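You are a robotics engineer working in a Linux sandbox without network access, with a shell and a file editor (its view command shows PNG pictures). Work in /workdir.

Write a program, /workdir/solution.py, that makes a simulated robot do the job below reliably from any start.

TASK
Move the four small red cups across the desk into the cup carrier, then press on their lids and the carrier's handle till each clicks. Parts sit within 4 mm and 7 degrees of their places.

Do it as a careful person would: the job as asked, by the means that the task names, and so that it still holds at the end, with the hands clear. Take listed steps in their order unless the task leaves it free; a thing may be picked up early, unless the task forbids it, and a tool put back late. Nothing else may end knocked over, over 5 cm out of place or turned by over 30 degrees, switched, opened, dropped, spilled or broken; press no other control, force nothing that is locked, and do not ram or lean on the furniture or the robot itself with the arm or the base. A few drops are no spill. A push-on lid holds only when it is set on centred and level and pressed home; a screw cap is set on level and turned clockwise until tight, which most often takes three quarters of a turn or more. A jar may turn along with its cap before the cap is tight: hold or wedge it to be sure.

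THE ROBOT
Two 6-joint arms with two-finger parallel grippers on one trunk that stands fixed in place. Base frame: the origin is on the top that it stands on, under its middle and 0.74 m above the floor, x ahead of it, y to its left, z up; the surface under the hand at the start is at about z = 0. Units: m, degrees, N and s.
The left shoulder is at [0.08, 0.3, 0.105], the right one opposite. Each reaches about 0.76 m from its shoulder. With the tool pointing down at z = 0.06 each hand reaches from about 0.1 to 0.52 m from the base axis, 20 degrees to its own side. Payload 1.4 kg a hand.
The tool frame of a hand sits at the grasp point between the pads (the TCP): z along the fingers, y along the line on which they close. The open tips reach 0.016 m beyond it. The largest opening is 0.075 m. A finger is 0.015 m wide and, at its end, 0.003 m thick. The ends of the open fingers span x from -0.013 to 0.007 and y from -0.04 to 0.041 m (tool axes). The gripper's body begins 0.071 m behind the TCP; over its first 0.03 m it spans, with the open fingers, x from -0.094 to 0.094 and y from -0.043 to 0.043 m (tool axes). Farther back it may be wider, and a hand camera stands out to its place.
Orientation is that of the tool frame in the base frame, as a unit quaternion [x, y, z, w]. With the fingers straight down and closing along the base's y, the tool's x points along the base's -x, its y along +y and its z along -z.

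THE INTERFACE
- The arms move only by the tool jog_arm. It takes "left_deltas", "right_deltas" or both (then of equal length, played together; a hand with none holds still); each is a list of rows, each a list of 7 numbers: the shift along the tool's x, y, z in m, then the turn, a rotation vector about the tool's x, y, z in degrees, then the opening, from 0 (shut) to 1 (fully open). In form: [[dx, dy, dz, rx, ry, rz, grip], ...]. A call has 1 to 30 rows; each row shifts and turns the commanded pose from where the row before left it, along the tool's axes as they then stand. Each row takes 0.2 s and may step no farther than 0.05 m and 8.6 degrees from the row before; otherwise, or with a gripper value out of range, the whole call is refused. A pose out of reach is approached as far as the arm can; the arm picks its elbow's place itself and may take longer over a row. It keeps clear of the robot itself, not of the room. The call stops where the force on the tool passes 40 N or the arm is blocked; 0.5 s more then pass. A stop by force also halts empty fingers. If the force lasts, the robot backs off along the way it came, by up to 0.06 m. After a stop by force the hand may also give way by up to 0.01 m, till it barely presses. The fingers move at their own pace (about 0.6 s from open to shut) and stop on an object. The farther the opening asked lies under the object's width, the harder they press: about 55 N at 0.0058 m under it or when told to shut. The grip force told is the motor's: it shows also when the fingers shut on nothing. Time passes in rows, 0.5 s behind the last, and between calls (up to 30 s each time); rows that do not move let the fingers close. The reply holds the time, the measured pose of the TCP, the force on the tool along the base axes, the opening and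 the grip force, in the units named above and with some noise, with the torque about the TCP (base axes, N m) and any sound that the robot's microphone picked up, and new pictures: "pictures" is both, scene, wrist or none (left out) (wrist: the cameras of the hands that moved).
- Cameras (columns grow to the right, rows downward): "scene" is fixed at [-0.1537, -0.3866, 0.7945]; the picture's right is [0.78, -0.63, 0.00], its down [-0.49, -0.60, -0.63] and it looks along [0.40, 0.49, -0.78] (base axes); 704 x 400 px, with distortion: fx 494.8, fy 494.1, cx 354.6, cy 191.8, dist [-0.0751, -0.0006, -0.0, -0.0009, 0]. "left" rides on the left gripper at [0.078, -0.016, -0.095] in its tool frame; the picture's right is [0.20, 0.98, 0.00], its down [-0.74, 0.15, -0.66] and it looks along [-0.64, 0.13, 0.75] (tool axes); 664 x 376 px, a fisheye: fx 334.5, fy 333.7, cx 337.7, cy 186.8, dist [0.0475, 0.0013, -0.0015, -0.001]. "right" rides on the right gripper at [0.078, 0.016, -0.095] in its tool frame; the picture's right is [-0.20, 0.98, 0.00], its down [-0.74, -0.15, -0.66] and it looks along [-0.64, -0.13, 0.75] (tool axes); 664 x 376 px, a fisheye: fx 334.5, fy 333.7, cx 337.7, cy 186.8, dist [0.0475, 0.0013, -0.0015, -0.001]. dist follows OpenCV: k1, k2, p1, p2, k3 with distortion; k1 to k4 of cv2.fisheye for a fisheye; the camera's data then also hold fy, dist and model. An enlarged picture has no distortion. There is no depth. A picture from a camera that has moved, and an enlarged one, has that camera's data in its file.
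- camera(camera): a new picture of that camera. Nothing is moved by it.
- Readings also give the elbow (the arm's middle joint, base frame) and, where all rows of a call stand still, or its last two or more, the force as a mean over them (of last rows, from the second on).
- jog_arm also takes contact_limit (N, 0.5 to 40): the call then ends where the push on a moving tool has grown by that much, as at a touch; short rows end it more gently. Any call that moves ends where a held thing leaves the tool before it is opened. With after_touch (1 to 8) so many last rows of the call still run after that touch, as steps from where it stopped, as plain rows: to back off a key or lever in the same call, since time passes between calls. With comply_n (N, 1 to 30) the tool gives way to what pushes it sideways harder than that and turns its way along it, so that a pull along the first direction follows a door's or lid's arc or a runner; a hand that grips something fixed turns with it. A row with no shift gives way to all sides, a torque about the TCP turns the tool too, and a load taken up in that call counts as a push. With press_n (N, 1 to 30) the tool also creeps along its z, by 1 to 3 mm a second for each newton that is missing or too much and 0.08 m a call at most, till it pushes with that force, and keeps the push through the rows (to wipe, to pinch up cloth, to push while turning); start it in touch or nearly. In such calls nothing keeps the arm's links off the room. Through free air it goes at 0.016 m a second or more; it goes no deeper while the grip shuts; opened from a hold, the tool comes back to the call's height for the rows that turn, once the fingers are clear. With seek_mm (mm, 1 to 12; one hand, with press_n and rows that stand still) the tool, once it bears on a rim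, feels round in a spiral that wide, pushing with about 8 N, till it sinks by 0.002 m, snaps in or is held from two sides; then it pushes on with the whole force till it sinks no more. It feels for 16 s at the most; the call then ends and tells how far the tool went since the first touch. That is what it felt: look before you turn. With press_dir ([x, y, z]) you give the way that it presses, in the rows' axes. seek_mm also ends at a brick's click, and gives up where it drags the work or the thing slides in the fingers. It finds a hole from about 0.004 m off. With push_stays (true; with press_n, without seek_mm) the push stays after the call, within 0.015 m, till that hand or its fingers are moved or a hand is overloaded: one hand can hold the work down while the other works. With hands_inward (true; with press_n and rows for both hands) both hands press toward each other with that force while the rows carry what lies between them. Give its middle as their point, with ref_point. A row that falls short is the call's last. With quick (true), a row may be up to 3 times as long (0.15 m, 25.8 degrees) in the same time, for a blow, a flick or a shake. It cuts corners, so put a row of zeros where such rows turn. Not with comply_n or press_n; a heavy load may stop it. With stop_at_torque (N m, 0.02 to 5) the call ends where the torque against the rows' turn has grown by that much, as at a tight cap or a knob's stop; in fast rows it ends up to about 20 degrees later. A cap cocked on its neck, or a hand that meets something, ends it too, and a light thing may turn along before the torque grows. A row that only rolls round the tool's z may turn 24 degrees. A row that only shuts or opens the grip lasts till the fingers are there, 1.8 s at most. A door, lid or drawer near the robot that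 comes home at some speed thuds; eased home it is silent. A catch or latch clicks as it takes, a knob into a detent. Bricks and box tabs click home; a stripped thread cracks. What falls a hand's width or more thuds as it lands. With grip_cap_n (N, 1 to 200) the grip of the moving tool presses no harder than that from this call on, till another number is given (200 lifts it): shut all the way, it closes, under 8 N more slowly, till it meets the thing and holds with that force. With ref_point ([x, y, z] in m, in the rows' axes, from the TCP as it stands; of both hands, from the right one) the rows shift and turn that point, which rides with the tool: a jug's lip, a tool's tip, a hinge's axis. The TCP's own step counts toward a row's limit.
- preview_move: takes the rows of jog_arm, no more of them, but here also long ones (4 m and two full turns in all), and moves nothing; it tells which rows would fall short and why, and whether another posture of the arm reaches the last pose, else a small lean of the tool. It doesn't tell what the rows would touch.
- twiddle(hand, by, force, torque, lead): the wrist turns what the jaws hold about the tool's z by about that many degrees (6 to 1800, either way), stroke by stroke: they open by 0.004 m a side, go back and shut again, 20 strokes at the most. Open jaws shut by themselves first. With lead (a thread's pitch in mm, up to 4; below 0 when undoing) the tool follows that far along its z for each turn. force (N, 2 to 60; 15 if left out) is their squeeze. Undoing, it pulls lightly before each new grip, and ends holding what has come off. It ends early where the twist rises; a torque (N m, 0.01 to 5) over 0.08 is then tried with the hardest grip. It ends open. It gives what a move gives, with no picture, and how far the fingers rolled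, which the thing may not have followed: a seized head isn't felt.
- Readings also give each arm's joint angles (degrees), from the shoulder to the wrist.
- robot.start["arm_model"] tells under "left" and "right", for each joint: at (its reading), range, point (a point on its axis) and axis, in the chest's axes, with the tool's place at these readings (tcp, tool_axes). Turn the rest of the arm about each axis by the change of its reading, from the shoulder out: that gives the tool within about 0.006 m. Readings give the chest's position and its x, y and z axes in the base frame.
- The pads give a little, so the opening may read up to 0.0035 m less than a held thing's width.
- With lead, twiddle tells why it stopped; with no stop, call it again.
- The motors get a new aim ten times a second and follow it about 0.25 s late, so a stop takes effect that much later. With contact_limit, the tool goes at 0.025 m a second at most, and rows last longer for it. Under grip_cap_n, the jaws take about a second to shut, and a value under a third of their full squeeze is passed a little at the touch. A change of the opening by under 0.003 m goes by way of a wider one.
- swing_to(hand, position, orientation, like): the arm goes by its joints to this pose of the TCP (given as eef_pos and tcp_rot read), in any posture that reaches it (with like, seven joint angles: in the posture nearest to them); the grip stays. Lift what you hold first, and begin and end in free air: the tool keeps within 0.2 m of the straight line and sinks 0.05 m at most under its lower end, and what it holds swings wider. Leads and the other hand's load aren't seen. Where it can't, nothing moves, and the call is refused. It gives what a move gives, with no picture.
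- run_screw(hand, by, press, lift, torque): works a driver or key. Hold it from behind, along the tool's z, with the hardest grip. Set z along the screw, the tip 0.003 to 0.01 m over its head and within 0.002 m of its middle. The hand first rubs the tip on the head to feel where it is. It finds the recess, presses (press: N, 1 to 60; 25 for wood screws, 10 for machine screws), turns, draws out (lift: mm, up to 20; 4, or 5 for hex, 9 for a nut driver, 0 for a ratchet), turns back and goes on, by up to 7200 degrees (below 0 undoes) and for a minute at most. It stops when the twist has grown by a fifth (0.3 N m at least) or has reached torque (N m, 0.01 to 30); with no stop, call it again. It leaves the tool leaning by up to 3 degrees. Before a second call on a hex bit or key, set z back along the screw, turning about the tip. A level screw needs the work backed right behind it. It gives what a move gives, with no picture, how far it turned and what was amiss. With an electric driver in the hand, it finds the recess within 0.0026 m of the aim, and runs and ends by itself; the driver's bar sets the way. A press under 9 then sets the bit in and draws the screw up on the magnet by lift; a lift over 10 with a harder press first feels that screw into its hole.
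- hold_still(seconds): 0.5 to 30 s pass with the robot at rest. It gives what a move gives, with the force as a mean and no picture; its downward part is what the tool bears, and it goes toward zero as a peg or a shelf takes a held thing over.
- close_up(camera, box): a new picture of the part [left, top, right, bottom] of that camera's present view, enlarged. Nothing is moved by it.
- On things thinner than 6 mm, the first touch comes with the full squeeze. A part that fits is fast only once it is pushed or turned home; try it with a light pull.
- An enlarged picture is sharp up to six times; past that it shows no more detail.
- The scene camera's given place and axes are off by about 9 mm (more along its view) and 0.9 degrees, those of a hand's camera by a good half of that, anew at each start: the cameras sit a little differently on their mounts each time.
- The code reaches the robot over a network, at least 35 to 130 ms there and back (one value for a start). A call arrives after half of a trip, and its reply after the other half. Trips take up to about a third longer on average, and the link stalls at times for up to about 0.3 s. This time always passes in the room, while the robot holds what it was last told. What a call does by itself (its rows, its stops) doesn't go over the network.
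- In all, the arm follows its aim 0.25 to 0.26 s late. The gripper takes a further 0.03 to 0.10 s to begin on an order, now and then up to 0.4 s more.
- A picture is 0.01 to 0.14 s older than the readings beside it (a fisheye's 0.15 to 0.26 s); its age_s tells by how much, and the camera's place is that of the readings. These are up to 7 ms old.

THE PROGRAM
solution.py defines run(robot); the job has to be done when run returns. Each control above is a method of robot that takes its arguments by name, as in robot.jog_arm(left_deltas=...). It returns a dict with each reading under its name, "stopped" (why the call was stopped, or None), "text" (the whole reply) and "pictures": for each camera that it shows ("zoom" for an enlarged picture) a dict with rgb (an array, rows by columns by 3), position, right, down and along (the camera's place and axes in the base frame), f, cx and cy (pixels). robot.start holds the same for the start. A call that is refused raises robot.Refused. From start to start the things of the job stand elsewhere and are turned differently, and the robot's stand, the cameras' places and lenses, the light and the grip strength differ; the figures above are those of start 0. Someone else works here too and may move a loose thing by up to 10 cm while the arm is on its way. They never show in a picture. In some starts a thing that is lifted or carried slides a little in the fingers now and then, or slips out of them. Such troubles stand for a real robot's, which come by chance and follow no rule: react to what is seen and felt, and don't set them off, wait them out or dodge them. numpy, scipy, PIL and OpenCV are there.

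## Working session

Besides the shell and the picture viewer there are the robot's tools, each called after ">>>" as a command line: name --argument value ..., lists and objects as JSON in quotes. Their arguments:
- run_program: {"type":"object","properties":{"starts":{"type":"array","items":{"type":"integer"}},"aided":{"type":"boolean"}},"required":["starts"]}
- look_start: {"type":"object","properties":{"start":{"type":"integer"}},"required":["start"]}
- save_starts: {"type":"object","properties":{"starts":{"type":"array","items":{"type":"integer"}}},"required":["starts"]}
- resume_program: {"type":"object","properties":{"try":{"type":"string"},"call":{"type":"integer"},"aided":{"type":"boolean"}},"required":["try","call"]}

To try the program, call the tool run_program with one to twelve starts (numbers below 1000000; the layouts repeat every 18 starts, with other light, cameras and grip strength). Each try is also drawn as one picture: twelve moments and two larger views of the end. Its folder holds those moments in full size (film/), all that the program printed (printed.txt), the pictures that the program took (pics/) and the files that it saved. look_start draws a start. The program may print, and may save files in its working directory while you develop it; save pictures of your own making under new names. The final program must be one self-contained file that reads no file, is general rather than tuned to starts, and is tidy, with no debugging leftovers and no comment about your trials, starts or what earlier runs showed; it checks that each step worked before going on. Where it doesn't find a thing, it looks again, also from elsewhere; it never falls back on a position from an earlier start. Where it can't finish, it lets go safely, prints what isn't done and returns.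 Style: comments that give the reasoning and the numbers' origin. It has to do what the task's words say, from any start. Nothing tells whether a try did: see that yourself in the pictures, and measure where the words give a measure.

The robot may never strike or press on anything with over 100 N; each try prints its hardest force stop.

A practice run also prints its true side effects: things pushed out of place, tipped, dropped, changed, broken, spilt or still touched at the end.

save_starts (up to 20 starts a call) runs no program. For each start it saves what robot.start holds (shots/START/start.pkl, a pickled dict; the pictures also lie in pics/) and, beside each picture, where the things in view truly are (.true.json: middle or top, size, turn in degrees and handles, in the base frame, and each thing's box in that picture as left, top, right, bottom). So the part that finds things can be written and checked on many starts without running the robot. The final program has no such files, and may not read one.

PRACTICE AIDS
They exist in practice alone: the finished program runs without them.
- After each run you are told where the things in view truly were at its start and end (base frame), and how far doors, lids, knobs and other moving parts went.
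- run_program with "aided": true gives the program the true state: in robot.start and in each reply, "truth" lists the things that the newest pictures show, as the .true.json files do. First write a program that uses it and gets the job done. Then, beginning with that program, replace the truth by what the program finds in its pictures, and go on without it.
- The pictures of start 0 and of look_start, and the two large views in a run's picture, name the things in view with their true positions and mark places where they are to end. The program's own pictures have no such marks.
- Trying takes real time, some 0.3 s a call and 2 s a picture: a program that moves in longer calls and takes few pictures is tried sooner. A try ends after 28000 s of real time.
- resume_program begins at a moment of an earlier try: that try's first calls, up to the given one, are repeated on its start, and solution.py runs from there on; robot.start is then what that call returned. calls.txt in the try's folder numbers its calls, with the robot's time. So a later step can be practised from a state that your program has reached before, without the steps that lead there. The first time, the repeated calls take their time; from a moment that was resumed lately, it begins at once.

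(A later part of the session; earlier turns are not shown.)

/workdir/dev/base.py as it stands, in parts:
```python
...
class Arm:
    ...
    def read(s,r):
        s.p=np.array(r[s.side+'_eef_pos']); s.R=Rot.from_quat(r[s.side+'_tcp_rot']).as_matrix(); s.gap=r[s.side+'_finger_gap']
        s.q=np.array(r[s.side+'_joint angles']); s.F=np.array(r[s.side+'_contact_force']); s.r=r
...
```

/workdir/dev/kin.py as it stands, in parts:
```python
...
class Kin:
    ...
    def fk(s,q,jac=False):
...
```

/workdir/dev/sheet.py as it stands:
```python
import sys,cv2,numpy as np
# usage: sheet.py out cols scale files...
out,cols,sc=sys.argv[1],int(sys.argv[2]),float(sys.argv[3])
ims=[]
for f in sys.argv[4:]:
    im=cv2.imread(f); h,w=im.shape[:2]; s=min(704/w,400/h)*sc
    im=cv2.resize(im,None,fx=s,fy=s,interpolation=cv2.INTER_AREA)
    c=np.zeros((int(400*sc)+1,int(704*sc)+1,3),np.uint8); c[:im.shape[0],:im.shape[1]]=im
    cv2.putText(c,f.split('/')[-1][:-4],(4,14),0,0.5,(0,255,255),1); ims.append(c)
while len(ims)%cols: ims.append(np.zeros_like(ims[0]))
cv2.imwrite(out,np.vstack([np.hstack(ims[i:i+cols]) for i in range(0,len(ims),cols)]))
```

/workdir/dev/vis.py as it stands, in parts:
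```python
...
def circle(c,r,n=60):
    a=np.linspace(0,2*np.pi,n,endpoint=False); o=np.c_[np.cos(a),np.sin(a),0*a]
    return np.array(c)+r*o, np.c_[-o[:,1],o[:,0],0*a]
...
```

```bash
cd /workdir; cat dev/f7.py dev/f8.py dev/f9.py; cat shots/0/pics/000_scene.true.json | head -60; python3 -c "
import pickle
d=pickle.load(open('shots/0/start.pkl','rb'))
print(d.keys()); print(d['arm_model']['left']); print(d['text'])"
```

```text
from kin import *
np.set_printoptions(precision=2,suppress=True,linewidth=170)
for run,s in (('007_start10',10),('005_start13',13),('006_start13',13)):
    d=pickle.load(open(f'../shots/{s}/start.pkl','rb')); log=pickle.load(open(f'../runs/{run}/log.pkl','rb'))
    for row,side in enumerate(('left','right')):
        K=Kin(d['arm_model'][side],np.array(d['chest position'])); prev=None; D=[]
        for e in log:
            if e[0]!='jog' or e[1]!=side: continue
            r=e[4]
            if 'out of reach' in r['text']: break
            q0=np.radians(np.array(r[side+'_joint angles'])[K.k])
            q,_=K.ik(np.array(r[side+'_eef_pos']),Rot.from_quat(r[side+'_tcp_rot']).as_matrix(),q0); qc,_=K.ik(e[5],e[6],q0)
            if prev is not None: D.append(np.degrees([q-prev,qc-q,q-q0]))
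            prev=q
        D=np.array(D); print(run,side,len(D),'mismatch',np.abs(D[:,2]).max(0))
        for j in range(6):
            o=''
            for nm,m in (('big-',D[:,0,j]<-1.5),('small-',(D[:,0,j]<-.12)&(D[:,0,j]>-1.5)),('small+',(D[:,0,j]>.12)&(D[:,0,j]<1.5)),('big+',D[:,0,j]>1.5)):
                o+=f' {nm} {D[m,1,j].mean():.2f}~{D[m,1,j].std():.2f}({m.sum()})' if m.any() else ''
            print('  J',j+1,o)
exec(open('f6.py').read().split("a=calib")[0])
C=np.array([0.275,0.045,0.047]); PC,TC=carrier(0.0431,0.0243,0.016,0.008,0.0025)
def fixcam(cam,x0):
    def fn(x):
        R=rv(x[3:6]); return (PC@R.T+C+x[:3]-cam.p)@cam.R, TC@R.T@cam.R
    img=cv2.GaussianBlur(cam.rgb.astype(np.float32),(0,0),0.8)/100
    x,i=fit(cam,fn,x0,[.01]*3+[.05]*3,Ws=(8,5,3,2,2),img=img); R=rv(x[3:6])
    return R.T@(cam.p-C-x[:3])+C,R.T@cam.R
pose=fixcam(Cam(S('002')),np.r_[-.0159,-.0004,-.019,np.radians([-.41,1.67,.21])])
def fx(n):
    c=Cam(S(n)); c.p,c.R=pose; return c
c=fx('003'); Y,Zz=np.meshgrid(0.045-np.arange(-45,45,0.2)/1e3,np.arange(136,5,-0.2)/1e3)
u=c.proj(np.stack([Y*0+0.415-0.0035,Y,Zz],-1)).astype(np.float32); im=cv2.remap(c.rgb[...,::-1].copy(),u[...,0],u[...,1],cv2.INTER_CUBIC)
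for y in range(-40,41,10):
    for z in range(10,131,10): cv2.circle(im,((45+y)*5,(136-z)*5),1,(0,255,0),-1)
for z in range(10,131,10): cv2.putText(im,str(z),(0,(136-z)*5),0,0.4,(0,255,255))
cv2.imwrite('a.png',im)
# cups: foot fixed at z=0.010, free radius and height
def cup2(eye,s):
    p,t=ring(eye,s[0],s[5],s[1]); p2,t2=ring(eye,s[0],s[5],-s[1]); near=(p2[:,:2]@eye[:2]>0.3*0.028*np.linalg.norm(eye[:2]))
    P,T,V=cup(eye,s); P[:180]=np.vstack([p,p2]); return P,T,V
p5=loadpics('../runs/005_start13'); w=Cam(p5[5]); w.p,w.R=fixcam(w,np.r_[.0059,.0094,-.0041,np.radians([1.76,-.05,-.93])])
w2=Cam(p5[14]); w2.p,w2.R=fixcam(w2,np.r_[.0043,.0053,-.0023,np.radians([1.54,-.4,-.78])])
for cam,xy in ((fx('005'),(.388,.192)),(fx('005'),(.195,.21)),(fx('005'),(.287,.224)),(w,(.388,.192)),(w2,(.388,.192))):
    x=np.r_[xy,.0284,.001,.0275,.021,.021,.073]; img=cv2.GaussianBlur(cam.rgb.astype(np.float32),(0,0),0.8)/100
    V=cup2(cam.p-[*xy,.01],x[2:])[2]
    def fn(x):
        o=np.r_[x[:2],.01]; P,T,_=cup2(cam.p-o,x[2:]); return (P[V]+o-cam.p)@cam.R,T[V]@cam.R
    x,i=fit(cam,fn,x,[.0005]*2+[.001,.0001,.001,.001,.001,.002],Ws=(6,4,3,2,2),img=img); print(x*1e3,int(i['w'].sum()))
exec(open('f8.py').read().split("c=fx('003')")[0])
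c=fx('001'); print(c.onz([(181,12),(512,168)],0.265),c.onz([(83,237)],0.0))
c=Cam(pickle.load(open('../shots/13/start.pkl','rb'))['pictures']['scene']); c.p,c.R=pose
print('mast base',c.onz([(272,347)],0.01),c.onz([(242,343),(303,340)],0.02))
{"time_s": 0.0, "things": [{"name": "small red cup", "centre": [0.364, 0.329, 0.048], "size": [0.057, 0.056, 0.076], "yaw": -179.0, "tilt": 0, "foot_top_z": [0.01, 0.086], "box": [318, 73, 345, 114]}, {"name": "small red cup", "centre": [0.433, 0.228, 0.048], "size": [0.057, 0.056, 0.076], "yaw": -141.0, "tilt": 0, "foot_top_z": [0.01, 0.086], "box": [373, 83, 401, 124]}, {"name": "small red cup", "centre": [0.24, 0.342, 0.048], "size": [0.057, 0.056, 0.076], "yaw": 104.0, "tilt": 0, "foot_top_z": [0.01, 0.086], "box": [265, 94, 294, 135]}, {"name": "small red cup", "centre": [0.184, 0.234, 0.048], "size": [0.057, 0.056, 0.076], "yaw": -112.0, "tilt": 0, "foot_top_z": [0.01, 0.086], "box": [272, 132, 302, 177]}, {"name": "small black lid", "centre": [0.421, -0.169, 0.018], "size": [0.062, 0.062, 0.015], "yaw": -93.0, "tilt": 0, "foot_top_z": [0.01, 0.025], "box": [507, 218, 526, 244]}, {"name": "small black lid", "centre": [0.342, -0.135, 0.018], "size": [0.062, 0.062, 0.015], "yaw": -178.0, "tilt": 0, "foot_top_z": [0.01, 0.025], "box": [464, 228, 499, 260]}, {"name": "small black lid", "centre": [0.225, -0.103, 0.018], "size": [0.062, 0.062, 0.015], "yaw": -90.0, "tilt": 0, "foot_top_z": [0.01, 0.025], "box": [404, 253, 440, 285]}, {"name": "small black lid", "centre": [0.14, -0.166, 0.014], "size": [0.062, 0.062, 0.015], "yaw": -106.0, "tilt": 11, "foot_top_z": [-0.001, 0.029], "box": [393, 306, 432, 345]}, {"name": "carrier handle", "centre": [0.415, 0.045, 0.071], "size": [0.072, 0.007, 0.118], "yaw": -90.0, "tilt": 0, "foot_top_z":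 [0.012, 0.13], "box": [429, 116, 461, 166]}, {"name": "display module", "centre": [0.38, -0.305, 0.022], "size": [0.046, 0.026, 0.02], "yaw": -90.0, "tilt": 0, "foot_top_z": [0.013, 0.032], "box": [573, 297, 586, 308]}, {"name": "encoder knob", "centre": [0.38, -0.38, 0.028], "size": [0.02, 0.02, 0.016], "yaw": -90.0, "tilt": 0, "foot_top_z": [0.02, 0.036], "box": [605, 316, 622, 332]}, {"name": "driver module", "centre": [0.31, -0.281, 0.024], "size": [0.021, 0.016, 0.022], "yaw": -90.0, "tilt": 0, "foot_top_z": [0.013, 0.035]}, {"name": "driver module", "centre": [0.31, -0.334, 0.024], "size": [0.021, 0.016, 0.022], "yaw": -90.0, "tilt": 0, "foot_top_z": [0.013, 0.035], "box": [555, 324, 572, 340]}, {"name": "driver module", "centre": [0.31, -0.387, 0.024], "size": [0.021, 0.016, 0.022], "yaw": -90.0, "tilt": 0, "foot_top_z": [0.013, 0.035], "box": [582, 348, 600, 365]}, {"name": "plug-in relay", "centre": [0.24, -0.3, 0.033], "size": [0.027, 0.021, 0.042], "yaw": -90.0, "tilt": 0, "foot_top_z": [0.013, 0.054], "box": [519, 337, 535, 356]}, {"name": "plug-in relay", "centre": [0.24, -0.375, 0.033], "size": [0.027, 0.021, 0.042], "yaw": -90.0, "tilt": 0, "foot_top_z": [0.013, 0.054], "box": [545, 362, 576, 392]}]}dict_keys(['stopped', 'text', 'time', 'left_eef_pos', 'left_tcp_rot', 'left_contact_force', 'left_moment', 'left_finger_gap', 'left_gripper_force', 'left_joint angles', 'left_elbow', 'right_eef_pos', 'right_tcp_rot', 'right_contact_force', 'right_moment', 'right_finger_gap', 'right_gripper_force', 'right_joint angles', 'right_elbow', 'chest position', 'chest axes', 'pictures', 'arm_model'])
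{'at': [0.33, 24.26, 0.0, 77.58, 78.01, 89.25, 0.67], 'range': [[-148.0, 173.0], [-88.0, 118.0], [0.0, 0.0], [2.0, 175.0], [-88.0, 88.0], [2.0, 178.0], [-118.0, 118.0]], 'point': [[0.06, 0.3, -0.0409], [0.08, 0.2999, 0.0], [0.08, 0.2999, 0.0], [0.1885, 0.2992, 0.2407], [0.4406, 0.2978, 0.2491], [0.4803, 0.2976, 0.1752], [0.4408, 0.2973, 0.1398]], 'axis': [[0.0, 0.0, -1.0], [0.0058, 1.0, 0.0], [0.0, 0.0, 0.0], [0.0058, 1.0, 0.0], [0.0058, 1.0, 0.0], [1.0, -0.0058, 0.0024], [-0.0024, 0.0132, 0.9999]], 'slides': [False, False, False, False, False, False, False], 'tcp': [0.3972, 0.2953, 0.0087], 'tool_axes': [[-1.0, -0.006, -0.0023], [-0.0059, 0.9999, -0.0132], [0.0024, -0.0132, -0.9999]]}
time: 0.0
left_eef_pos: [0.3972, 0.2953, 0.1138]
left_tcp_rot: [-0.003, 1.0, -0.007, 0.001]
left_contact_force: [0.3, 0.5, 0.3]
left_moment: [-0.03, 0.01, 0.01]
left_finger_gap: 0.075
left_gripper_force: 0.1
left_joint angles: [0.3, 24.3, 0.0, 77.6, 78.0, 89.2, 0.7]
left_elbow: [0.188, 0.2989, 0.346]
right_eef_pos: [0.3977, -0.2955, 0.1218]
right_tcp_rot: [-0.003, 1.0, 0.005, -0.011]
right_contact_force: [0.2, 0.2, 0.2]
right_moment: [0.04, -0.01, 0.01]
right_finger_gap: 0.075
right_gripper_force: 0.0
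right_joint angles: [0.5, 25.9, 0.0, 73.6, 81.8, 89.4, 0.2]
right_elbow: [0.195, -0.2989, 0.342]
chest position: [0.0002, 0.0002, 0.1051]
chest axes: [[1.0, 0.0, 0.0], [0.0, 1.0, 0.0], [0.0, 0.0, 1.0]]
```

```bash
cd /workdir; p5=runs/005_start13/pics; p6=runs/006_start13/pics; python3 dev/sheet.py dev/a.png 3 0.85 $p5/006_left.png $p5/012_left.png $p5/016_left.png $p5/019_left.png $p6/003_right.png $p6/011_right.png $p6/016_right.png $p6/022_left.png $p6/048_left.png
```

```text
(no output)
```

View /workdir/dev/a.png

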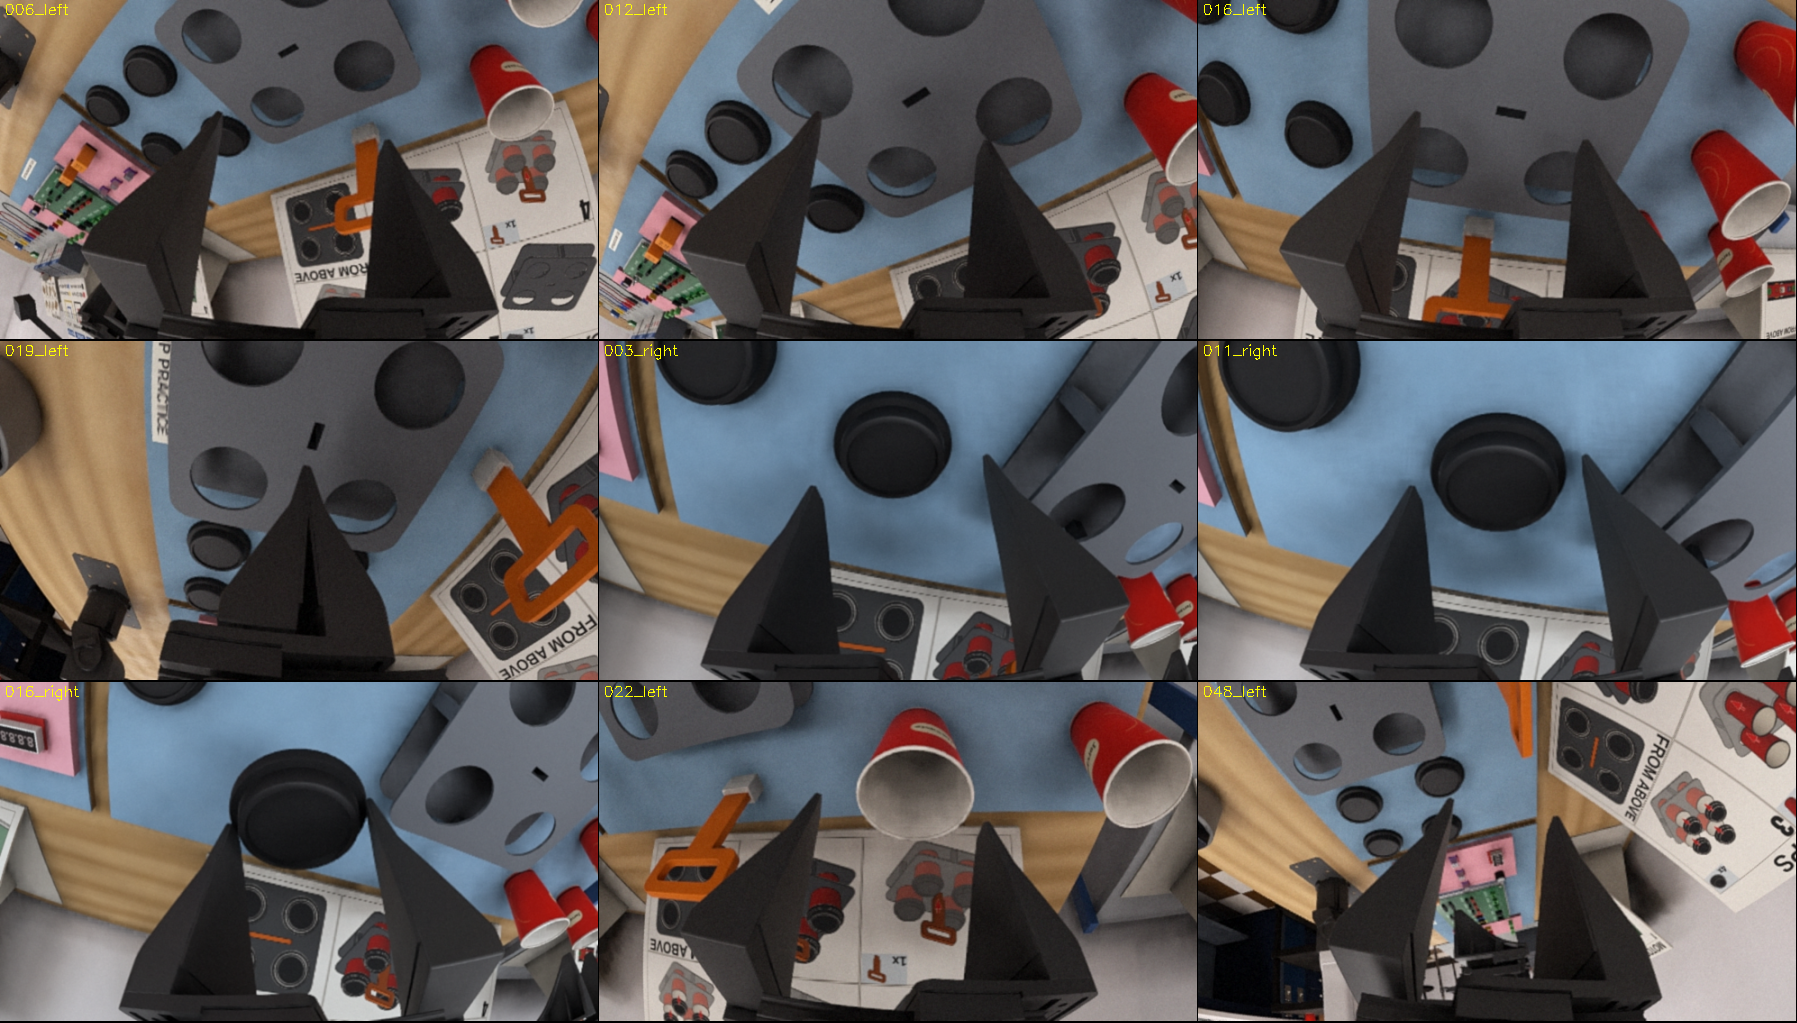

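```bash
cd /workdir/dev; cat > f10.py <<'EOF'
from kin import *
np.set_printoptions(precision=2,suppress=True,linewidth=170)
D=[]
for run,s in (('007_start10',10),('005_start13',13),('006_start13',13)):
    d=pickle.load(open(f'../shots/{s}/start.pkl','rb')); log=pickle.load(open(f'../runs/{run}/log.pkl','rb'))
    for row,side in enumerate(('left','right')):
        K=Kin(d['arm_model'][side],np.array(d['chest position'])); E=[]
        for e in log:
            if e[0]!='jog' or e[1]!=side: continue
            r=e[4]
            if 'out of reach' in r['text']: break
            q0=np.radians(np.array(r[side+'_joint angles'])[K.k]); J=K.fk(q0,True)[2]
            R=Rot.from_quat(r[side+'_tcp_rot']).as_matrix()
            lead=np.linalg.solve(J,np.r_[e[5]-r[side+'_eef_pos'],Rot.from_matrix(e[6]@R.T).as_rotvec()])
            tau=J.T@np.r_[r[side+'_contact_force'],r[side+'_moment']]
            E.append([np.degrees(lead),tau])
        E=np.array(E); print(run,side,len(E))
        for j in range(6):
            a,b=np.polyfit(E[:,1,j],E[:,0,j],1); print('   J',j+1,'deg/Nm %.2f off %.2f res %.2f  spread %.2f taumax %.2f'%(a,b,(E[:,0,j]-a*E[:,1,j]-b).std(),E[:,0,j].std(),np.abs(E[:,1,j]).max()))
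for s in range(18):
    p=pickle.load(open(f'../shots/{s}/start.pkl','rb'))['pictures']['scene']; print(s,np.array(p['position']),np.array(p['along']),round(p['f']))
EOF
python3 f10.py; cd ..; python3 dev/sheet.py dev/a.png 3 0.8 shots/{1,3,7,8,12,16}/pics/000_scene.png
```

```text
007_start10 left 41
   J 1 deg/Nm -0.61 off -0.05 res 0.18  spread 0.25 taumax 0.57
   J 2 deg/Nm 0.62 off -0.57 res 0.70  spread 0.82 taumax 1.21
   J 3 deg/Nm -0.40 off -0.14 res 0.22  spread 0.73 taumax 2.75
   J 4 deg/Nm 0.27 off -0.10 res 0.41  spread 0.52 taumax 1.94
   J 5 deg/Nm 0.05 off -0.01 res 0.18  spread 0.18 taumax 0.31
   J 6 deg/Nm -4.57 off -0.12 res 0.21  spread 0.46 taumax 0.15
007_start10 right 38
   J 1 deg/Nm -0.30 off -0.16 res 0.17  spread 0.19 taumax 0.66
   J 2 deg/Nm 0.47 off -0.73 res 0.66  spread 0.78 taumax 1.60
   J 3 deg/Nm -0.28 off -0.08 res 0.44  spread 0.72 taumax 3.13
   J 4 deg/Nm 0.11 off -0.37 res 0.55  spread 0.57 taumax 2.32
   J 5 deg/Nm 0.33 off 0.02 res 0.29  spread 0.29 taumax 0.30
   J 6 deg/Nm -4.39 off -0.26 res 0.19  spread 0.33 taumax 0.13
005_start13 left 9
   J 1 deg/Nm -0.26 off -0.04 res 0.14  spread 0.15 taumax 0.35
   J 2 deg/Nm 0.69 off -0.18 res 0.55  spread 0.75 taumax 1.17
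   J 3 deg/Nm -0.34 off 0.07 res 0.39  spread 0.76 taumax 2.46
   J 4 deg/Nm 0.43 off 0.06 res 0.55  spread 0.77 taumax 1.77
   J 5 deg/Nm 0.33 off 0.34 res 0.41  spread 0.41 taumax 0.32
   J 6 deg/Nm -1.47 off 0.12 res 0.66  spread 0.68 taumax 0.22
005_start13 right 5
   J 1 deg/Nm -0.99 off -0.15 res 0.17  spread 0.25 taumax 0.33
   J 2 deg/Nm -0.18 off 0.09 res 0.63  spread 0.64 taumax 1.20
   J 3 deg/Nm -0.46 off 0.11 res 0.19  spread 0.62 taumax 2.64
   J 4 deg/Nm 0.00 off -0.28 res 0.66  spread 0.66 taumax 1.69
   J 5 deg/Nm -0.41 off 0.37 res 0.12  spread 0.13 taumax 0.18
   J 6 deg/Nm -4.28 off -0.15 res 0.14  spread 0.30 taumax 0.09
006_start13 left 5
   J 1 deg/Nm -0.73 off -0.01 res 0.06  spread 0.15 taumax 0.40
   J 2 deg/Nm 0.09 off -0.13 res 0.54  spread 0.54 taumax 1.19
   J 3 deg/Nm -0.32 off 0.29 res 0.44  spread 0.66 taumax 2.76
   J 4 deg/Nm 0.35 off -0.33 res 0.49  spread 0.61 taumax 1.86
   J 5 deg/Nm 0.15 off 0.48 res 0.09  spread 0.09 taumax 0.28
   J 6 deg/Nm -5.36 off -0.10 res 0.15  spread 0.28 taumax 0.08
006_start13 right 13
   J 1 deg/Nm -0.66 off -0.05 res 0.26  spread 0.30 taumax 0.55
   J 2 deg/Nm 0.14 off 0.00 res 0.79  spread 0.80 taumax 1.06
   J 3 deg/Nm -0.38 off 0.23 res 0.54  spread 0.82 taumax 2.71
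   J 4 deg/Nm 0.33 off -0.34 res 0.81  spread 0.87 taumax 1.72
   J 5 deg/Nm -0.81 off 0.22 res 0.22  spread 0.24 taumax 0.27
   J 6 deg/Nm -1.83 off -0.24 res 0.15  spread 0.18 taumax 0.13
0 [-0.15 -0.39  0.79] [ 0.4   0.49 -0.78] 495
1 [-0.05 -0.36  0.92] [ 0.29  0.48 -0.82] 525
2 [-0.02 -0.41  0.91] [ 0.27  0.52 -0.81] 525
3 [-0.12 -0.4   0.77] [ 0.39  0.57 -0.72] 525
4 [-0.07 -0.44  0.78] [ 0.35  0.59 -0.73] 525
5 [-0.04 -0.17  0.97] [ 0.26  0.28 -0.93] 489
6 [-0.13 -0.36  0.89] [ 0.35  0.46 -0.81] 475
7 [-0.37 -1.09  1.11] [ 0.38  0.71 -0.6 ] 525
8 [-0.16 -0.38  0.85] [ 0.37  0.48 -0.8 ] 518
9 [-0.24 -0.44  0.69] [ 0.55  0.53 -0.64] 481
10 [-0.15 -0.35  0.81] [ 0.44  0.48 -0.76] 462
11 [-0.   -0.07  1.01] [ 0.32  0.1  -0.94] 484
12 [-0.55 -0.77  1.31] [ 0.53  0.46 -0.71] 525
13 [-0.2  -0.39  0.77] [ 0.47  0.5  -0.73] 520
14 [-0.12 -0.43  0.84] [ 0.38  0.52 -0.76] 508
15 [-0.33 -0.46  1.14] [ 0.46  0.46 -0.76] 525
16 [ 0.   -0.44  0.87] [ 0.25  0.66 -0.7 ] 525
17 [ 0.03 -0.16  0.96] [ 0.23  0.31 -0.92] 463
```

View /workdir/dev/a.png

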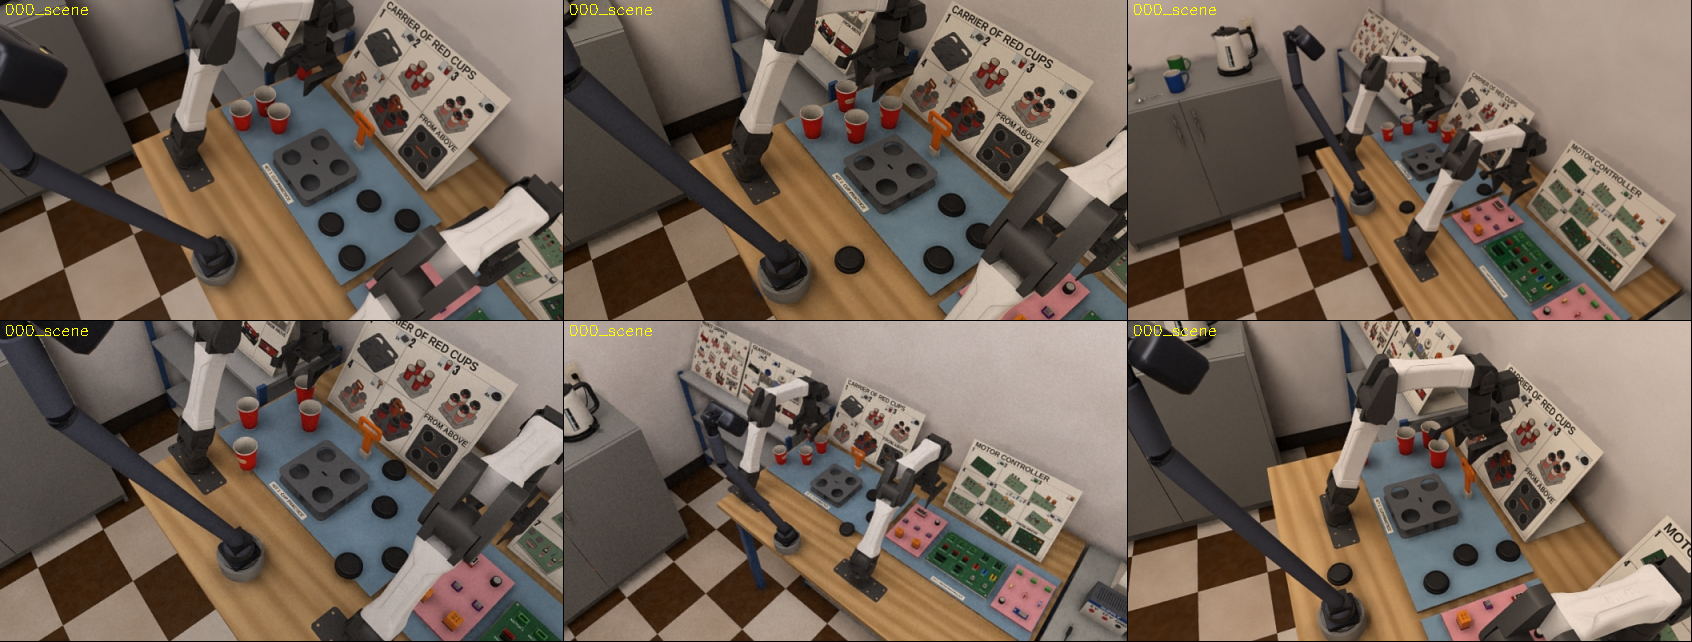

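```bash
mkdir -p /workdir/dev/src; cd /workdir/dev/src
cat > 10_head.py <<'EOF'
"""Puts four cups into a carrier, clicks their lids on, and clicks the carrier's handle in.

The joints are soft and the readings lie millimetres and degrees off the truth, so no place is
taken on trust: the hand's camera measures the held part and its seat in one picture, by fitting
their known outlines to the picture's edges, and the hand moves by the difference.
Lengths are in metres, angles in radians unless they are said to be degrees.
"""
import cv2
import numpy as np
from scipy.spatial.transform import Rotation

X, Y, Z = np.eye(3)
DEG = np.pi / 180


class Failed(Exception):
    """A step could not be done; the text says which."""


# ------------------------------------------------------------------------------------ geometry

def length(v):
    return np.linalg.norm(v, axis=-1)


def unit(v):
    return v / (length(v)[..., None] + 1e-12)


def turn(vector):
    """Rotation matrix of a rotation vector."""
    return cv2.Rodrigues(np.asarray(vector, float))[0]


def turn_vector(matrix):
    return Rotation.from_matrix(matrix).as_rotvec()


def swing(a, b):
    """The shortest rotation, as a vector, that lays the unit vector a on b."""
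    axis = np.cross(a, b)
    return unit(axis) * np.arctan2(length(axis), a @ b)


def heading(v):
    return np.arctan2(v[1], v[0])


def grid(*axes):
    return np.stack(np.meshgrid(*axes, indexing='ij'), -1).reshape(-1, len(axes))


def pointing(yaw, pitch):
    """Tool axes with a level closing line and the fingers leaning by pitch toward yaw."""
    return turn(yaw * Z) @ turn((np.pi - pitch) * Y)


class Pose:
    """A place p with axes R (as columns). Calling it takes points from its frame to the outer one."""

    def __init__(self, p=(0, 0, 0), R=np.eye(3)):
        self.p, self.R = np.array(p, float), np.array(R, float)

    def __call__(self, points):
        return points @ self.R.T + self.p

    def __matmul__(self, other):
        return Pose(self(other.p), self.R @ other.R)

    def inverse(self):
        return Pose(-self.p @ self.R, self.R.T)

    def moved(self, shift, rotation=(0, 0, 0)):
        """Shifted, and turned about its own origin, both in the outer frame's axes."""
        return Pose(self.p + shift, turn(rotation) @ self.R)

    def tilt(self):
        return np.arccos(np.clip(self.R[2, 2], -1, 1))


EOF
cat > 20_shapes.py <<'EOF'
# -------------------------------------------------------------------------------------- shapes
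# Sizes of the kit's parts and of the fingers, measured in enlarged pictures. A part's origin is
# the middle of its foot. outline(eye) gives points on its visible edges, the outward normals there
# and the colour cue that falls off across each; solid(points) tells which points lie within it.

DARK, WHITE, RED, ORANGE, GREY, HIDDEN = range(6)
MAT = 0.010                # top of the mat; the bare desk is at 0


def edge(eye, points, tangents, outward, cue, bulge=0.0):
    """One stretch of outline; bulge is the radius to which the edge is rounded."""
    normals = unit(np.cross(tangents, points - eye))
    normals *= np.sign((normals * outward).sum(-1))[:, None]
    return points + bulge * normals, normals, np.full(len(points), cue)


def ring(eye, centre, radius, cue, bulge=0.0, count=48, facing=1):
    angle = (np.arange(count) + 0.5) * 2 * np.pi / count
    out = np.c_[np.cos(angle), np.sin(angle), 0 * angle]
    return edge(eye, centre + radius * out, np.cross(Z, out), facing * out, cue, bulge)


def line(eye, a, b, outward, cue, step=0.004):
    count = max(2, round(length(np.subtract(b, a)) / step))
    share = (np.arange(count)[:, None] + 0.5) / count
    return edge(eye, a + share * np.subtract(b, a), np.subtract(b, a), outward, cue)


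def joined(stretches):
    return tuple(np.concatenate(column) for column in zip(*stretches))


class Cup:
    name, cue, radius, height = 'cup', RED, 0.0295, 0.076
    rim, foot, flare = 0.02845, 0.02065, 0.1034      # middle of the rolled rim; wall r = foot + flare z

    def outline(self, eye):
        top = (self.height - 0.001) * Z
        stretches = [ring(eye, top, self.rim, WHITE, 0.001, 64), ring(eye, 0 * Z, 0.0194, RED, count=32)]
        # The wall's two sides as seen from the eye are where its tangent planes touch the cone.
        cosine = (self.foot + self.flare * eye[2]) / max(length(eye[:2]), 1e-6)
        if abs(cosine) < 1:
            for angle in heading(eye) + np.array([-1, 1]) * np.arccos(cosine):
                out = turn(angle * Z) @ X
                ends = [(self.foot + self.flare * z) * out + z * Z for z in (0.006, 0.068)]
                stretches.append(line(eye, *ends, out, RED))
        return joined(stretches)

    def solid(self, points):
        z = points[..., 2]
        return length(points[..., :2]) < np.interp(z, (0, 0.004, 0.074), (0.0192, 0.0207, 0.0281), 0, 0)


class Lid:
    name, cue, radius, height = 'lid', DARK, 0.031, 0.016
    rings = ((0.0305, 0.0005, 0.0005), (0.0287, 0.0046, 0.002), (0.0237, 0.0139, 0.002))  # r, z, bulge

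    def outline(self, eye):
        return joined([ring(eye, z * Z, r, DARK, bulge, 64) for r, z, bulge in self.rings])

    def solid(self, points):
        z = points[..., 2]
        radius = np.interp(z, (0, 0.005, 0.0066, 0.0145, 0.0158), (0.0308, 0.0305, 0.0275, 0.0254, 0.0237), 0, 0)
        return length(points[..., :2]) < radius


class Handle:
    """A flat part in its x-z plane: a loop on a stem, which ends in the tab that clicks."""
    name, cue, radius, height = 'handle', ORANGE, 0.036, 0.118
    shoulder, half = 0.019, 0.0035
    loop, window = (0.0355, 0.081, 0.118), (0.0265, 0.090, 0.109)     # half width, bottom, top
    stem, tab = 0.012, 0.0075

    def __init__(self, free=False):
        self.free = free                       # out of its holder, so that the tab shows

    def outline(self, eye):
        (w, low, top), (v, sill, lintel), corner = self.loop, self.window, 0.008
        sides = [((-w + corner, top), (w - corner, top), Z), ((-v + 0.003, lintel), (v - 0.003, lintel), -Z),
                 ((-v + 0.003, sill), (v - 0.003, sill), Z)]
        for s in (-1, 1):
            sides += [((s * w, low + corner), (s * w, top - corner), s * X),
                      ((s * v, sill + 0.003), (s * v, lintel - 0.003), -s * X),
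                      ((s * self.stem, low), (s * (w - corner), low), -Z),
                      ((s * self.stem, self.shoulder + 0.002), (s * self.stem, low), s * X)]
        stretches = []
        for (x0, z0), (x1, z1), out in sides:
            for face in (-Y, Y):
                a, b = (np.array([x, 0, z]) + self.half * face for x, z in ((x0, z0), (x1, z1)))
                stretches.append(line(eye, a, b, out + face, ORANGE, 0.003))
        return joined(stretches)

    def solid(self, points):
        x, y, z = np.abs(points[..., 0]), np.abs(points[..., 1]), points[..., 2]
        loop, window = ((x < w) & (z > low) & (z < top) for w, low, top in (self.loop, self.window))
        return (y < self.half) & (loop & ~window | (x < self.stem) & (z > self.shoulder) & (z < self.loop[1]))


class Carrier:
    """The top plate with four holes and the slot (along x), and the parts that sit in it so far."""
    name, cue, radius, height = 'carrier', GREY, 0.082, 0.037
    holes = grid((-0.0431, 0.0431), (-0.0431, 0.0431), (0.0035,))     # where the cups' feet rest
    hole_radius, corner, slot = 0.0243, 0.016, (0.008, 0.0025)

    def __init__(self):
        self.parts = []                        # (shape, place of its foot)

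    def outline(self, eye):
        top, straight = self.height * Z, self.radius - self.corner
        stretches = [ring(eye, hole * (1, 1, 0) + top, self.hole_radius, GREY, count=32, facing=-1)
                     for hole in self.holes]
        for out, along in ((X, Y), (-X, Y), (Y, X), (-Y, X)):
            middle = top + self.radius * out
            stretches.append(line(eye, middle - straight * along, middle + straight * along, out, GREY, 0.007))
            middle, reach = top + out * (*self.slot, 0), 0.8 * along * (*self.slot, 0)
            stretches.append(line(eye, middle - reach, middle + reach, out, DARK, 0.002))
        for shape, place in self.parts:
            points, normals, cues = shape.outline(eye - place)
            above = points[:, 2] + place[2] > self.height
            stretches.append((points[above] + place, normals[above], cues[above]))
        return joined(stretches)

    def solid(self, points):
        inside = np.zeros(points.shape[:-1], bool)
        for shape, place in self.parts:
            inside |= shape.solid(points - place)
        return inside


class Fingers:
    """Both fingers in the tool frame. Columns: z, x of the back edge, thickness."""
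    front = 0.0065
    table = np.array([(16, -7.2, 2.4), (13, -9.6, 2.9), (8, -14.3, 3.8), (0, -20.7, 5.2), (-10, -27.3, 7),
                      (-20, -33.9, 11), (-30, -55, 21), (-43, -94, 28)]) / 1000

    def __init__(self, gap):
        self.gap = gap

    def corners(self, side):
        """The corners of one finger's cross sections: inner back, outer front, inner front, outer back."""
        z, back, thick = self.table.T
        inner, outer = side * self.gap / 2 + 0 * z, side * (self.gap / 2 + thick)
        front = self.front + 0 * z
        return [np.c_[x, y, z] for x, y in ((back, inner), (front, outer), (front, inner), (back, outer))]

    def outline(self, eye):
        stretches = []
        for side in (-1, 1):
            inner, outer, front, _ = self.corners(side)
            stretches += [line(eye, inner[i], inner[i + 1], -side * Y - X, DARK, 0.003) for i in range(5)]
            stretches += [line(eye, outer[i], outer[i + 1], side * Y, DARK, 0.003) for i in range(4)]
            stretches.append(line(eye, front[0], outer[0], Z, DARK))
        return joined(stretches)

    def solid(self, points):
        return np.zeros(points.shape[:-1], bool)


CUP, LID, HANDLE = Cup(), Lid(), Handle()


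EOF
cat > 30_vision.py <<'EOF'
# -------------------------------------------------------------------------------------- vision

def camera_pose(picture):
    axes = np.array([picture['right'], picture['down'], picture['along']]).T
    return Pose(picture['position'], Rotation.from_matrix(axes).as_matrix())


class View:
    """A picture with its camera's pose, in which known shapes are searched for and measured."""

    def __init__(self, picture, pose):
        self.pose, self.lens, self.dist = pose, picture.get('model'), picture.get('dist')
        self.focal = np.array([picture['f'], picture.get('fy', picture['f'])])
        self.centre = np.array([picture['cx'], picture['cy']])
        self.rgb = cv2.GaussianBlur(picture['rgb'].astype(np.float32), (0, 0), 0.8)
        r, g, b = cv2.split(self.rgb)
        most, least = np.maximum(np.maximum(r, g), b), np.minimum(np.minimum(r, g), b)
        # The cues are ratios, so that exposure drops out, scaled to change by about 1 across a good edge.
        self.cues = np.dstack([-np.log(most + 10) / 0.7, np.log(least + 10) / 0.5,
                               np.maximum(r - g, 0) / (r + g + 20) / 0.4,
                               np.clip(np.minimum(2 * (g - b), r - g - 0.7 * b) / (r + 20) / 0.25, 0, 1),
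                               np.clip(1.6 - (most - least) / (most + 10) / 0.2, 0, 1), 0 * r])
        self.cues[[0, -1], :, HIDDEN] = self.cues[:, [0, -1], HIDDEN] = 1

    def pixels(self, points):
        c = (points - self.pose.p) @ self.pose.R
        u = c[..., :2] / np.maximum(c[..., 2:], 1e-4)
        r2, k = (u * u).sum(-1, keepdims=True) + 1e-12, self.dist
        if self.lens == 'fisheye':
            angle = np.arctan(np.sqrt(r2))
            u = u * angle / np.sqrt(r2) * np.polyval([*k[::-1], 1], angle * angle)
        elif self.lens:
            u = u * np.polyval([k[4], k[1], k[0], 1], np.minimum(r2, 2))
        return u * self.focal + self.centre

    def cues_at(self, points):
        rows, columns = self.rgb.shape[:2]
        u = np.clip(self.pixels(points) + 0.5, 0, (columns - 1, rows - 1)).astype(int)
        return self.cues[u[..., 1], u[..., 0]]

    def hide(self, points, margin=4):
        """Marks as hidden what lies behind the hull of these points, and margin pixels round it."""
        points = points[(points - self.pose.p) @ self.pose.R[:, 2] > 0.01]
        if len(points) > 2:
            hull = cv2.convexHull(np.clip(self.pixels(points), -4000, 4000).astype(np.int32))
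            mask = np.zeros(self.rgb.shape[:2], np.uint8)
            cv2.fillConvexPoly(mask, hull, 1)
            cv2.polylines(mask, [hull], True, 1, 2 * margin + 1)
            self.cues[mask > 0, HIDDEN] = 1

    def outline(self, shape, pose):
        """The shape's outline in the outer frame, less what the shape itself covers."""
        eye = pose.inverse()(self.pose.p)
        points, normals, cues = shape.outline(eye)
        steps = np.r_[0.0005:0.012:0.001, 0.012:0.13:0.003][:, None, None]
        beside, sight = points + 0.0003 * normals, unit(eye - points)
        shown = ~shape.solid(beside + steps * sight).any(0)
        # Black on black and orange on orange make no edge, so these need a free background too.
        shown &= ~(np.isin(cues, (DARK, ORANGE)) & isinstance(shape, (Lid, Handle))
                   & shape.solid(beside - steps * sight).any(0))
        return pose(points[shown]), normals[shown] @ pose.R.T, cues[shown]

    def contrast(self, points, normals, cues, reach):
        """How well (0..1) the picture changes as it should across each point, and whether it shows."""
        inner, outer = self.cues_at(points - reach * normals), self.cues_at(points + reach * normals)
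        drop = inner - outer
        drop[..., GREY] = inner[..., GREY] * np.minimum(4 * np.abs(drop[..., DARK]) + drop[..., GREY], 1)
        value = np.clip(drop[..., np.arange(len(cues)), cues], 0, 1)
        return value, inner[..., HIDDEN] + outer[..., HIDDEN] == 0

    def match(self, shape, pose, shifts, reach):
        """A score (0..1) for each shift of the shape; what is hidden counts as a poor match."""
        outline = self.outline(shape, pose)
        points, normals, cues = (column[::max(1, len(column) // 50)] for column in outline)
        value, shown = self.contrast(points + shifts[:, None], normals, cues, reach)
        return np.where(shown, value, 0.25).mean(1)

    def edges(self, points, normals, cues, width):
        """For each point: pixels to the best edge within width, pixels per metre, found, shown."""
        at = self.pixels(points)
        along = unit(self.pixels(points + 1e-4 * np.cross(normals, points - self.pose.p)) - at)
        across = along[:, ::-1] * (1, -1)
        scale = ((self.pixels(points + 1e-5 * normals) - at) * across).sum(1) / 1e-5
        across, scale = across * np.sign(scale)[:, None], np.abs(scale)
        offsets = np.arange(-width - 1, width + 1.01, 0.5)
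        path = (at[:, None] + offsets[:, None] * across[:, None]).astype(np.float32)
        profile = sum(cv2.remap(self.rgb, path + side * along[:, None].astype(np.float32), None,
                                cv2.INTER_LINEAR, borderMode=cv2.BORDER_REPLICATE) for side in (-1, 0, 1)) / 3
        slope = length(profile[:, 2:] - profile[:, :-2])
        before, here, after = slope[:, :-2], slope[:, 1:-1], slope[:, 2:]
        offsets, step = offsets[2:-2], normals / scale[:, None]
        value, shown = self.contrast(points + offsets[:, None, None] * step, step, cues, 1.8)
        peaks = here * (here >= before) * (here > after) * (here > 2) * ((value > 0.12) & shown).T
        best = np.arange(len(at)), np.argmax(peaks * np.exp(-0.5 * (offsets / width) ** 2), 1)
        # A parabola through the three samples round the peak places the edge between pixels.
        fraction = 0.25 * (before - after)[best] / np.minimum((before - 2 * here + after)[best], -1e-9)
        found = peaks[best] > 0
        return np.where(found, offsets[best[1]] + fraction, 0), scale, found, shown[len(offsets) // 2]

    def fit(self, shape, guess, spread, search=0.0):
        """The shape's pose near a guess whose error has the spreads (x, y, z, and turns about them).

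        The result also tells the share of the visible outline that lies on edges (support), the share
        of the outline that is visible (seen) and the spreads that are left.
        """
        spread, pose = np.asarray(spread, float), guess
        if search:
            sight = unit(guess.p + getattr(shape, 'height', 0) / 2 * Z - self.pose.p)
            side = unit(np.cross(sight, X + Y + Z))
            steps = np.linspace(-search, search, 19)
            shifts = grid(steps, steps, steps[1::4]) @ np.array([side, np.cross(sight, side), sight])
            score = self.match(shape, guess, shifts, max(search / 9, 0.001))
            pose = guess.moved(shifts[np.argmax(score - 0.01 * length(shifts / spread[:3]) ** 2)])
        for width in (7, 5, 3, 2, 2):
            points, normals, cues = self.outline(shape, pose)
            offset, scale, found, shown = self.edges(points, normals, cues, width)
            slopes = scale[:, None] * np.c_[normals, np.cross(points - pose.p, normals)] * spread
            drift = np.r_[pose.p - guess.p, turn_vector(pose.R @ guess.R.T)] / spread
            change = np.zeros(6)
            for softness in (0.6, 0.4, 0.25, 0.25):
                weight = found / (1 + ((offset - slopes @ change) / (softness * width)) ** 2) ** 2
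                normal = slopes.T @ (slopes * weight[:, None]) + np.eye(6)
                change = np.linalg.solve(normal, slopes.T @ (weight * offset) - drift)
            pose = pose.moved(*np.split(change * spread, 2))
        pose.support = (found & shown & (np.abs(offset - slopes @ change) < 1)).sum() / max(shown.sum(), 1)
        pose.seen, pose.spread = shown.mean(), spread * np.sqrt(np.diag(np.linalg.inv(normal)))
        return pose

    def coloured(self, shape, pose):
        """Whether the shape's own colour lies just within its outline."""
        points, normals, cues = self.outline(shape, pose)
        inner = self.cues_at((points - 0.003 * normals)[cues == shape.cue])
        levels = inner[inner[:, HIDDEN] == 0, shape.cue]
        # Black is at most half as bright as the picture's brighter parts.
        least = {DARK: np.percentile(self.cues[::4, ::4, DARK], 25) + 1, RED: 1.0}.get(shape.cue, 0.6)
        return len(levels) > 5 and np.median(levels) > least

    def find(self, shape, area, z, yaws=(0,)):
        """All things of this shape that stand in the area (x, x, y, y) at about height z, best first."""
        shifts = grid(*[np.arange(-0.03, 0.031, 0.004)] * 2, (0,))
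        hits = []
        for tile in grid(*(np.arange(low + 0.03, high + 0.03, 0.064) for low, high in (area[:2], area[2:])), (z,)):
            if self.cues_at(tile + shifts[::5] + shape.height / 2 * Z)[:, HIDDEN].all():
                continue
            for yaw in yaws:
                pose = Pose(tile, turn(yaw * Z))
                score = self.match(shape, pose, shifts, 0.004)
                hits.append((score.max(), pose.moved(shifts[np.argmax(score)])))
        tried, things = [], []
        for score, pose in sorted(hits, key=lambda hit: -hit[0])[:24]:
            if score < 0.42 or any(length((pose.p - p)[:2]) < 0.02 for p in tried):
                continue
            tried.append(pose.p)
            pose = self.fit(shape, pose, (0.01, 0.01, 0.006, 0.04, 0.04, 0.1), 0.006)
            if (pose.support > 0.6 and pose.seen > 0.45 and self.coloured(shape, pose)
                    and all(length((pose.p - other.p)[:2]) > 1.5 * shape.radius for other in things)):
                things.append(pose)
        return things


EOF
cd ..; cat > lib.py <<'EOF'
import glob,os,pickle,json,time
_d=os.path.dirname(os.path.abspath(__file__))
exec(''.join(open(f).read() for f in sorted(glob.glob(_d+'/src/[0-9]*.py'))))
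np.set_printoptions(precision=1,suppress=True,linewidth=200)
def png(f):
    d=json.load(open(f[:-4]+'.json')); d['rgb']=cv2.imread(f)[...,::-1].copy(); return d
def start(s): return pickle.load(open(f'{_d}/../shots/{s}/start.pkl','rb'))
def truth(s,name):
    T={}
    for c in ['scene','left','right']:
        for t in json.load(open(f'{_d}/../shots/{s}/pics/000_{c}.true.json'))['things']: T[(t['name'],tuple(t['centre']))]=t
    return [t for t in T.values() if name in t['name']]
def overlay(view,items,k=2):
    im=cv2.resize(view.rgb[...,::-1],None,fx=k,fy=k,interpolation=cv2.INTER_CUBIC).clip(0,255)
    im=(255*(im/255.)**0.65).astype(np.uint8)
    h=cv2.resize(view.cues[...,HIDDEN].astype(np.uint8),None,fx=k,fy=k,interpolation=cv2.INTER_NEAREST)
    cv2.drawContours(im,cv2.findContours(h,cv2.RETR_LIST,cv2.CHAIN_APPROX_SIMPLE)[0],-1,(255,0,255),1)
    for shape,pose in items:
        P,N,C=view.outline(shape,pose); off,sc,found,shown=view.edges(P,N,C,2)
        for u,o,f,s in zip(view.pixels(P),off,found,shown):
            if s and np.abs(u).max()<1e4: cv2.circle(im,tuple(int(v) for v in ((u+0.5)*k-0.5)*8),9,(0,255,0) if f and abs(o)<1 else (0,255,255),-1,cv2.LINE_AA,3)
    return im
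EOF
cat > t1.py <<'EOF'
from lib import *
import sys
ims=[]
for s in range(18):
    d=start(s); pic=d['pictures']['scene']; v=View(pic,camera_pose(pic)); items=[]; o=f'{s}:'
    for shape,name,yaws in ((Carrier(),None,np.arange(0,90,6)*DEG),(CUP,'red cup',(0,)),(LID,'black lid',(0,)),(HANDLE,'handle',np.arange(0,180,20)*DEG)):
        t=time.time(); F=v.find(shape,(0,0.6,-0.3,0.58),MAT,yaws); t=time.time()-t
        T=[np.array(x['centre'][:2]) for x in truth(s,name or 'handle')]
        if not name: T=[T[0]-(0.14,0)]
        o+=f' | {shape.name} {t:.1f}s '+' '.join(f"{min(length(p.p[:2]-x) for x in T)*1e3:.0f}({p.support:.2f})" for p in F)
        items+=[(shape,p) for p in F]
    print(o); ims.append(overlay(v,items,1))
cv2.imwrite('a.png',np.vstack([np.hstack([ims[i] for i in r]) for r in ((0,1),(7,8),(12,16))]))
EOF
python3 t1.py
```

```text
0: | carrier 8.0s 6(0.87) | cup 0.7s 12(0.71) 8(0.66) 14(0.77) 12(0.70) | lid 1.8s 9(1.00) 10(1.00) 11(0.65) | handle 6.4s 16(0.90)
1: | carrier 8.2s 13(0.92) | cup 0.8s 12(0.95) 10(0.85) | lid 2.1s 13(1.00) 12(1.00) 12(1.00) 13(1.00) 460(0.60) | handle 6.9s 11(0.68)
2: | carrier 7.8s 24(0.94) | cup 0.7s 23(0.85) 24(0.89) 25(0.87) | lid 1.6s 25(1.00) 24(1.00) 23(0.83) 22(0.64) 526(0.70) | handle 5.5s 23(0.67)
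3: | carrier 7.2s 21(0.94) | cup 0.6s 22(0.96) 24(0.85) 22(0.79) 20(0.92) | lid 1.3s 20(1.00) 22(1.00) 20(1.00) 23(0.66) 495(0.60) | handle 5.3s 22(0.96)
4: | carrier 7.2s 5(0.92) | cup 0.7s 5(0.91) 6(0.92) 6(0.93) | lid 1.4s 5(1.00) 5(1.00) 3(0.65) 518(0.65) | handle 5.5s 4(0.92)
5: | carrier 7.1s 4(0.89) | cup 0.6s 14(0.88) 13(0.74) 12(0.70) 9(0.75) | lid 1.4s 3(1.00) 6(1.00) 4(1.00) 7(1.00) | handle 5.3s 12(0.68)
6: | carrier 7.3s 25(0.88) | cup 0.6s 42(0.83) 37(0.80) | lid 1.4s 17(1.00) 21(1.00) 22(1.00) 24(1.00) 319(0.61) | handle 5.4s 36(0.95)
7: | carrier 7.2s 22(0.82) | cup 0.7s 30(0.82) | lid 1.4s 11(1.00) 19(1.00) 560(0.63) 599(0.76) 313(0.68) 404(0.61) | handle 5.5s 
8: | carrier 7.8s 20(0.95) | cup 0.7s 24(0.99) 23(0.85) 20(0.93) 28(0.67) | lid 1.4s 20(1.00) 24(1.00) 27(0.91) 23(0.74) | handle 5.3s 29(0.95)
9: | carrier 7.6s 16(0.89) | cup 0.7s 19(0.89) 19(0.95) 28(0.69) | lid 1.4s 17(1.00) 11(1.00) 10(1.00) 9(0.67) | handle 5.6s 11(0.93)
10: | carrier 8.2s 12(0.90) | cup 0.6s 11(0.96) 11(0.89) 11(0.95) 11(0.98) | lid 1.5s 12(1.00) 11(1.00) 12(1.00) 482(0.60) | handle 5.5s 11(0.93)
11: | carrier 7.9s 14(0.85) | cup 0.7s 18(0.90) | lid 1.4s 11(1.00) 11(1.00) 13(1.00) 9(1.00) 268(0.63) | handle 6.0s 18(0.69)
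12: | carrier 7.8s 18(0.91) | cup 0.6s 25(0.86) 23(0.86) | lid 1.2s 13(1.00) 19(0.63) 352(0.63) | handle 5.4s 25(0.87)
13: | carrier 8.0s 22(0.91) | cup 0.6s 36(0.87) 27(0.98) 24(0.98) 32(0.92) | lid 1.8s 20(1.00) 22(1.00) 26(1.00) 26(0.67) | handle 6.9s 35(0.90)
14: | carrier 9.1s 12(0.92) | cup 1.0s 14(0.95) 15(0.90) 15(0.95) 15(0.67) | lid 2.2s 11(1.00) 11(1.00) 9(1.00) 11(1.00) 241(0.68) | handle 8.5s 12(0.96)
15: | carrier 11.5s 16(0.89) | cup 1.0s 19(0.93) 21(0.81) | lid 2.1s 12(1.00) 14(1.00) 12(1.00) 13(1.00) 622(0.65) 428(0.65) 298(0.60) 475(0.62) | handle 6.5s 17(0.93)
16: | carrier 7.2s 16(0.85) | cup 0.7s 15(0.91) 16(0.78) | lid 1.7s 10(1.00) 10(1.00) 10(1.00) 13(1.00) 440(0.60) | handle 6.0s 17(0.65)
17: | carrier 9.2s 18(0.88) | cup 0.9s 28(0.76) 25(0.76) | lid 2.1s 13(1.00) 17(1.00) 17(1.00) 20(1.00) 284(0.65) | handle 6.7s 27(0.63)
```

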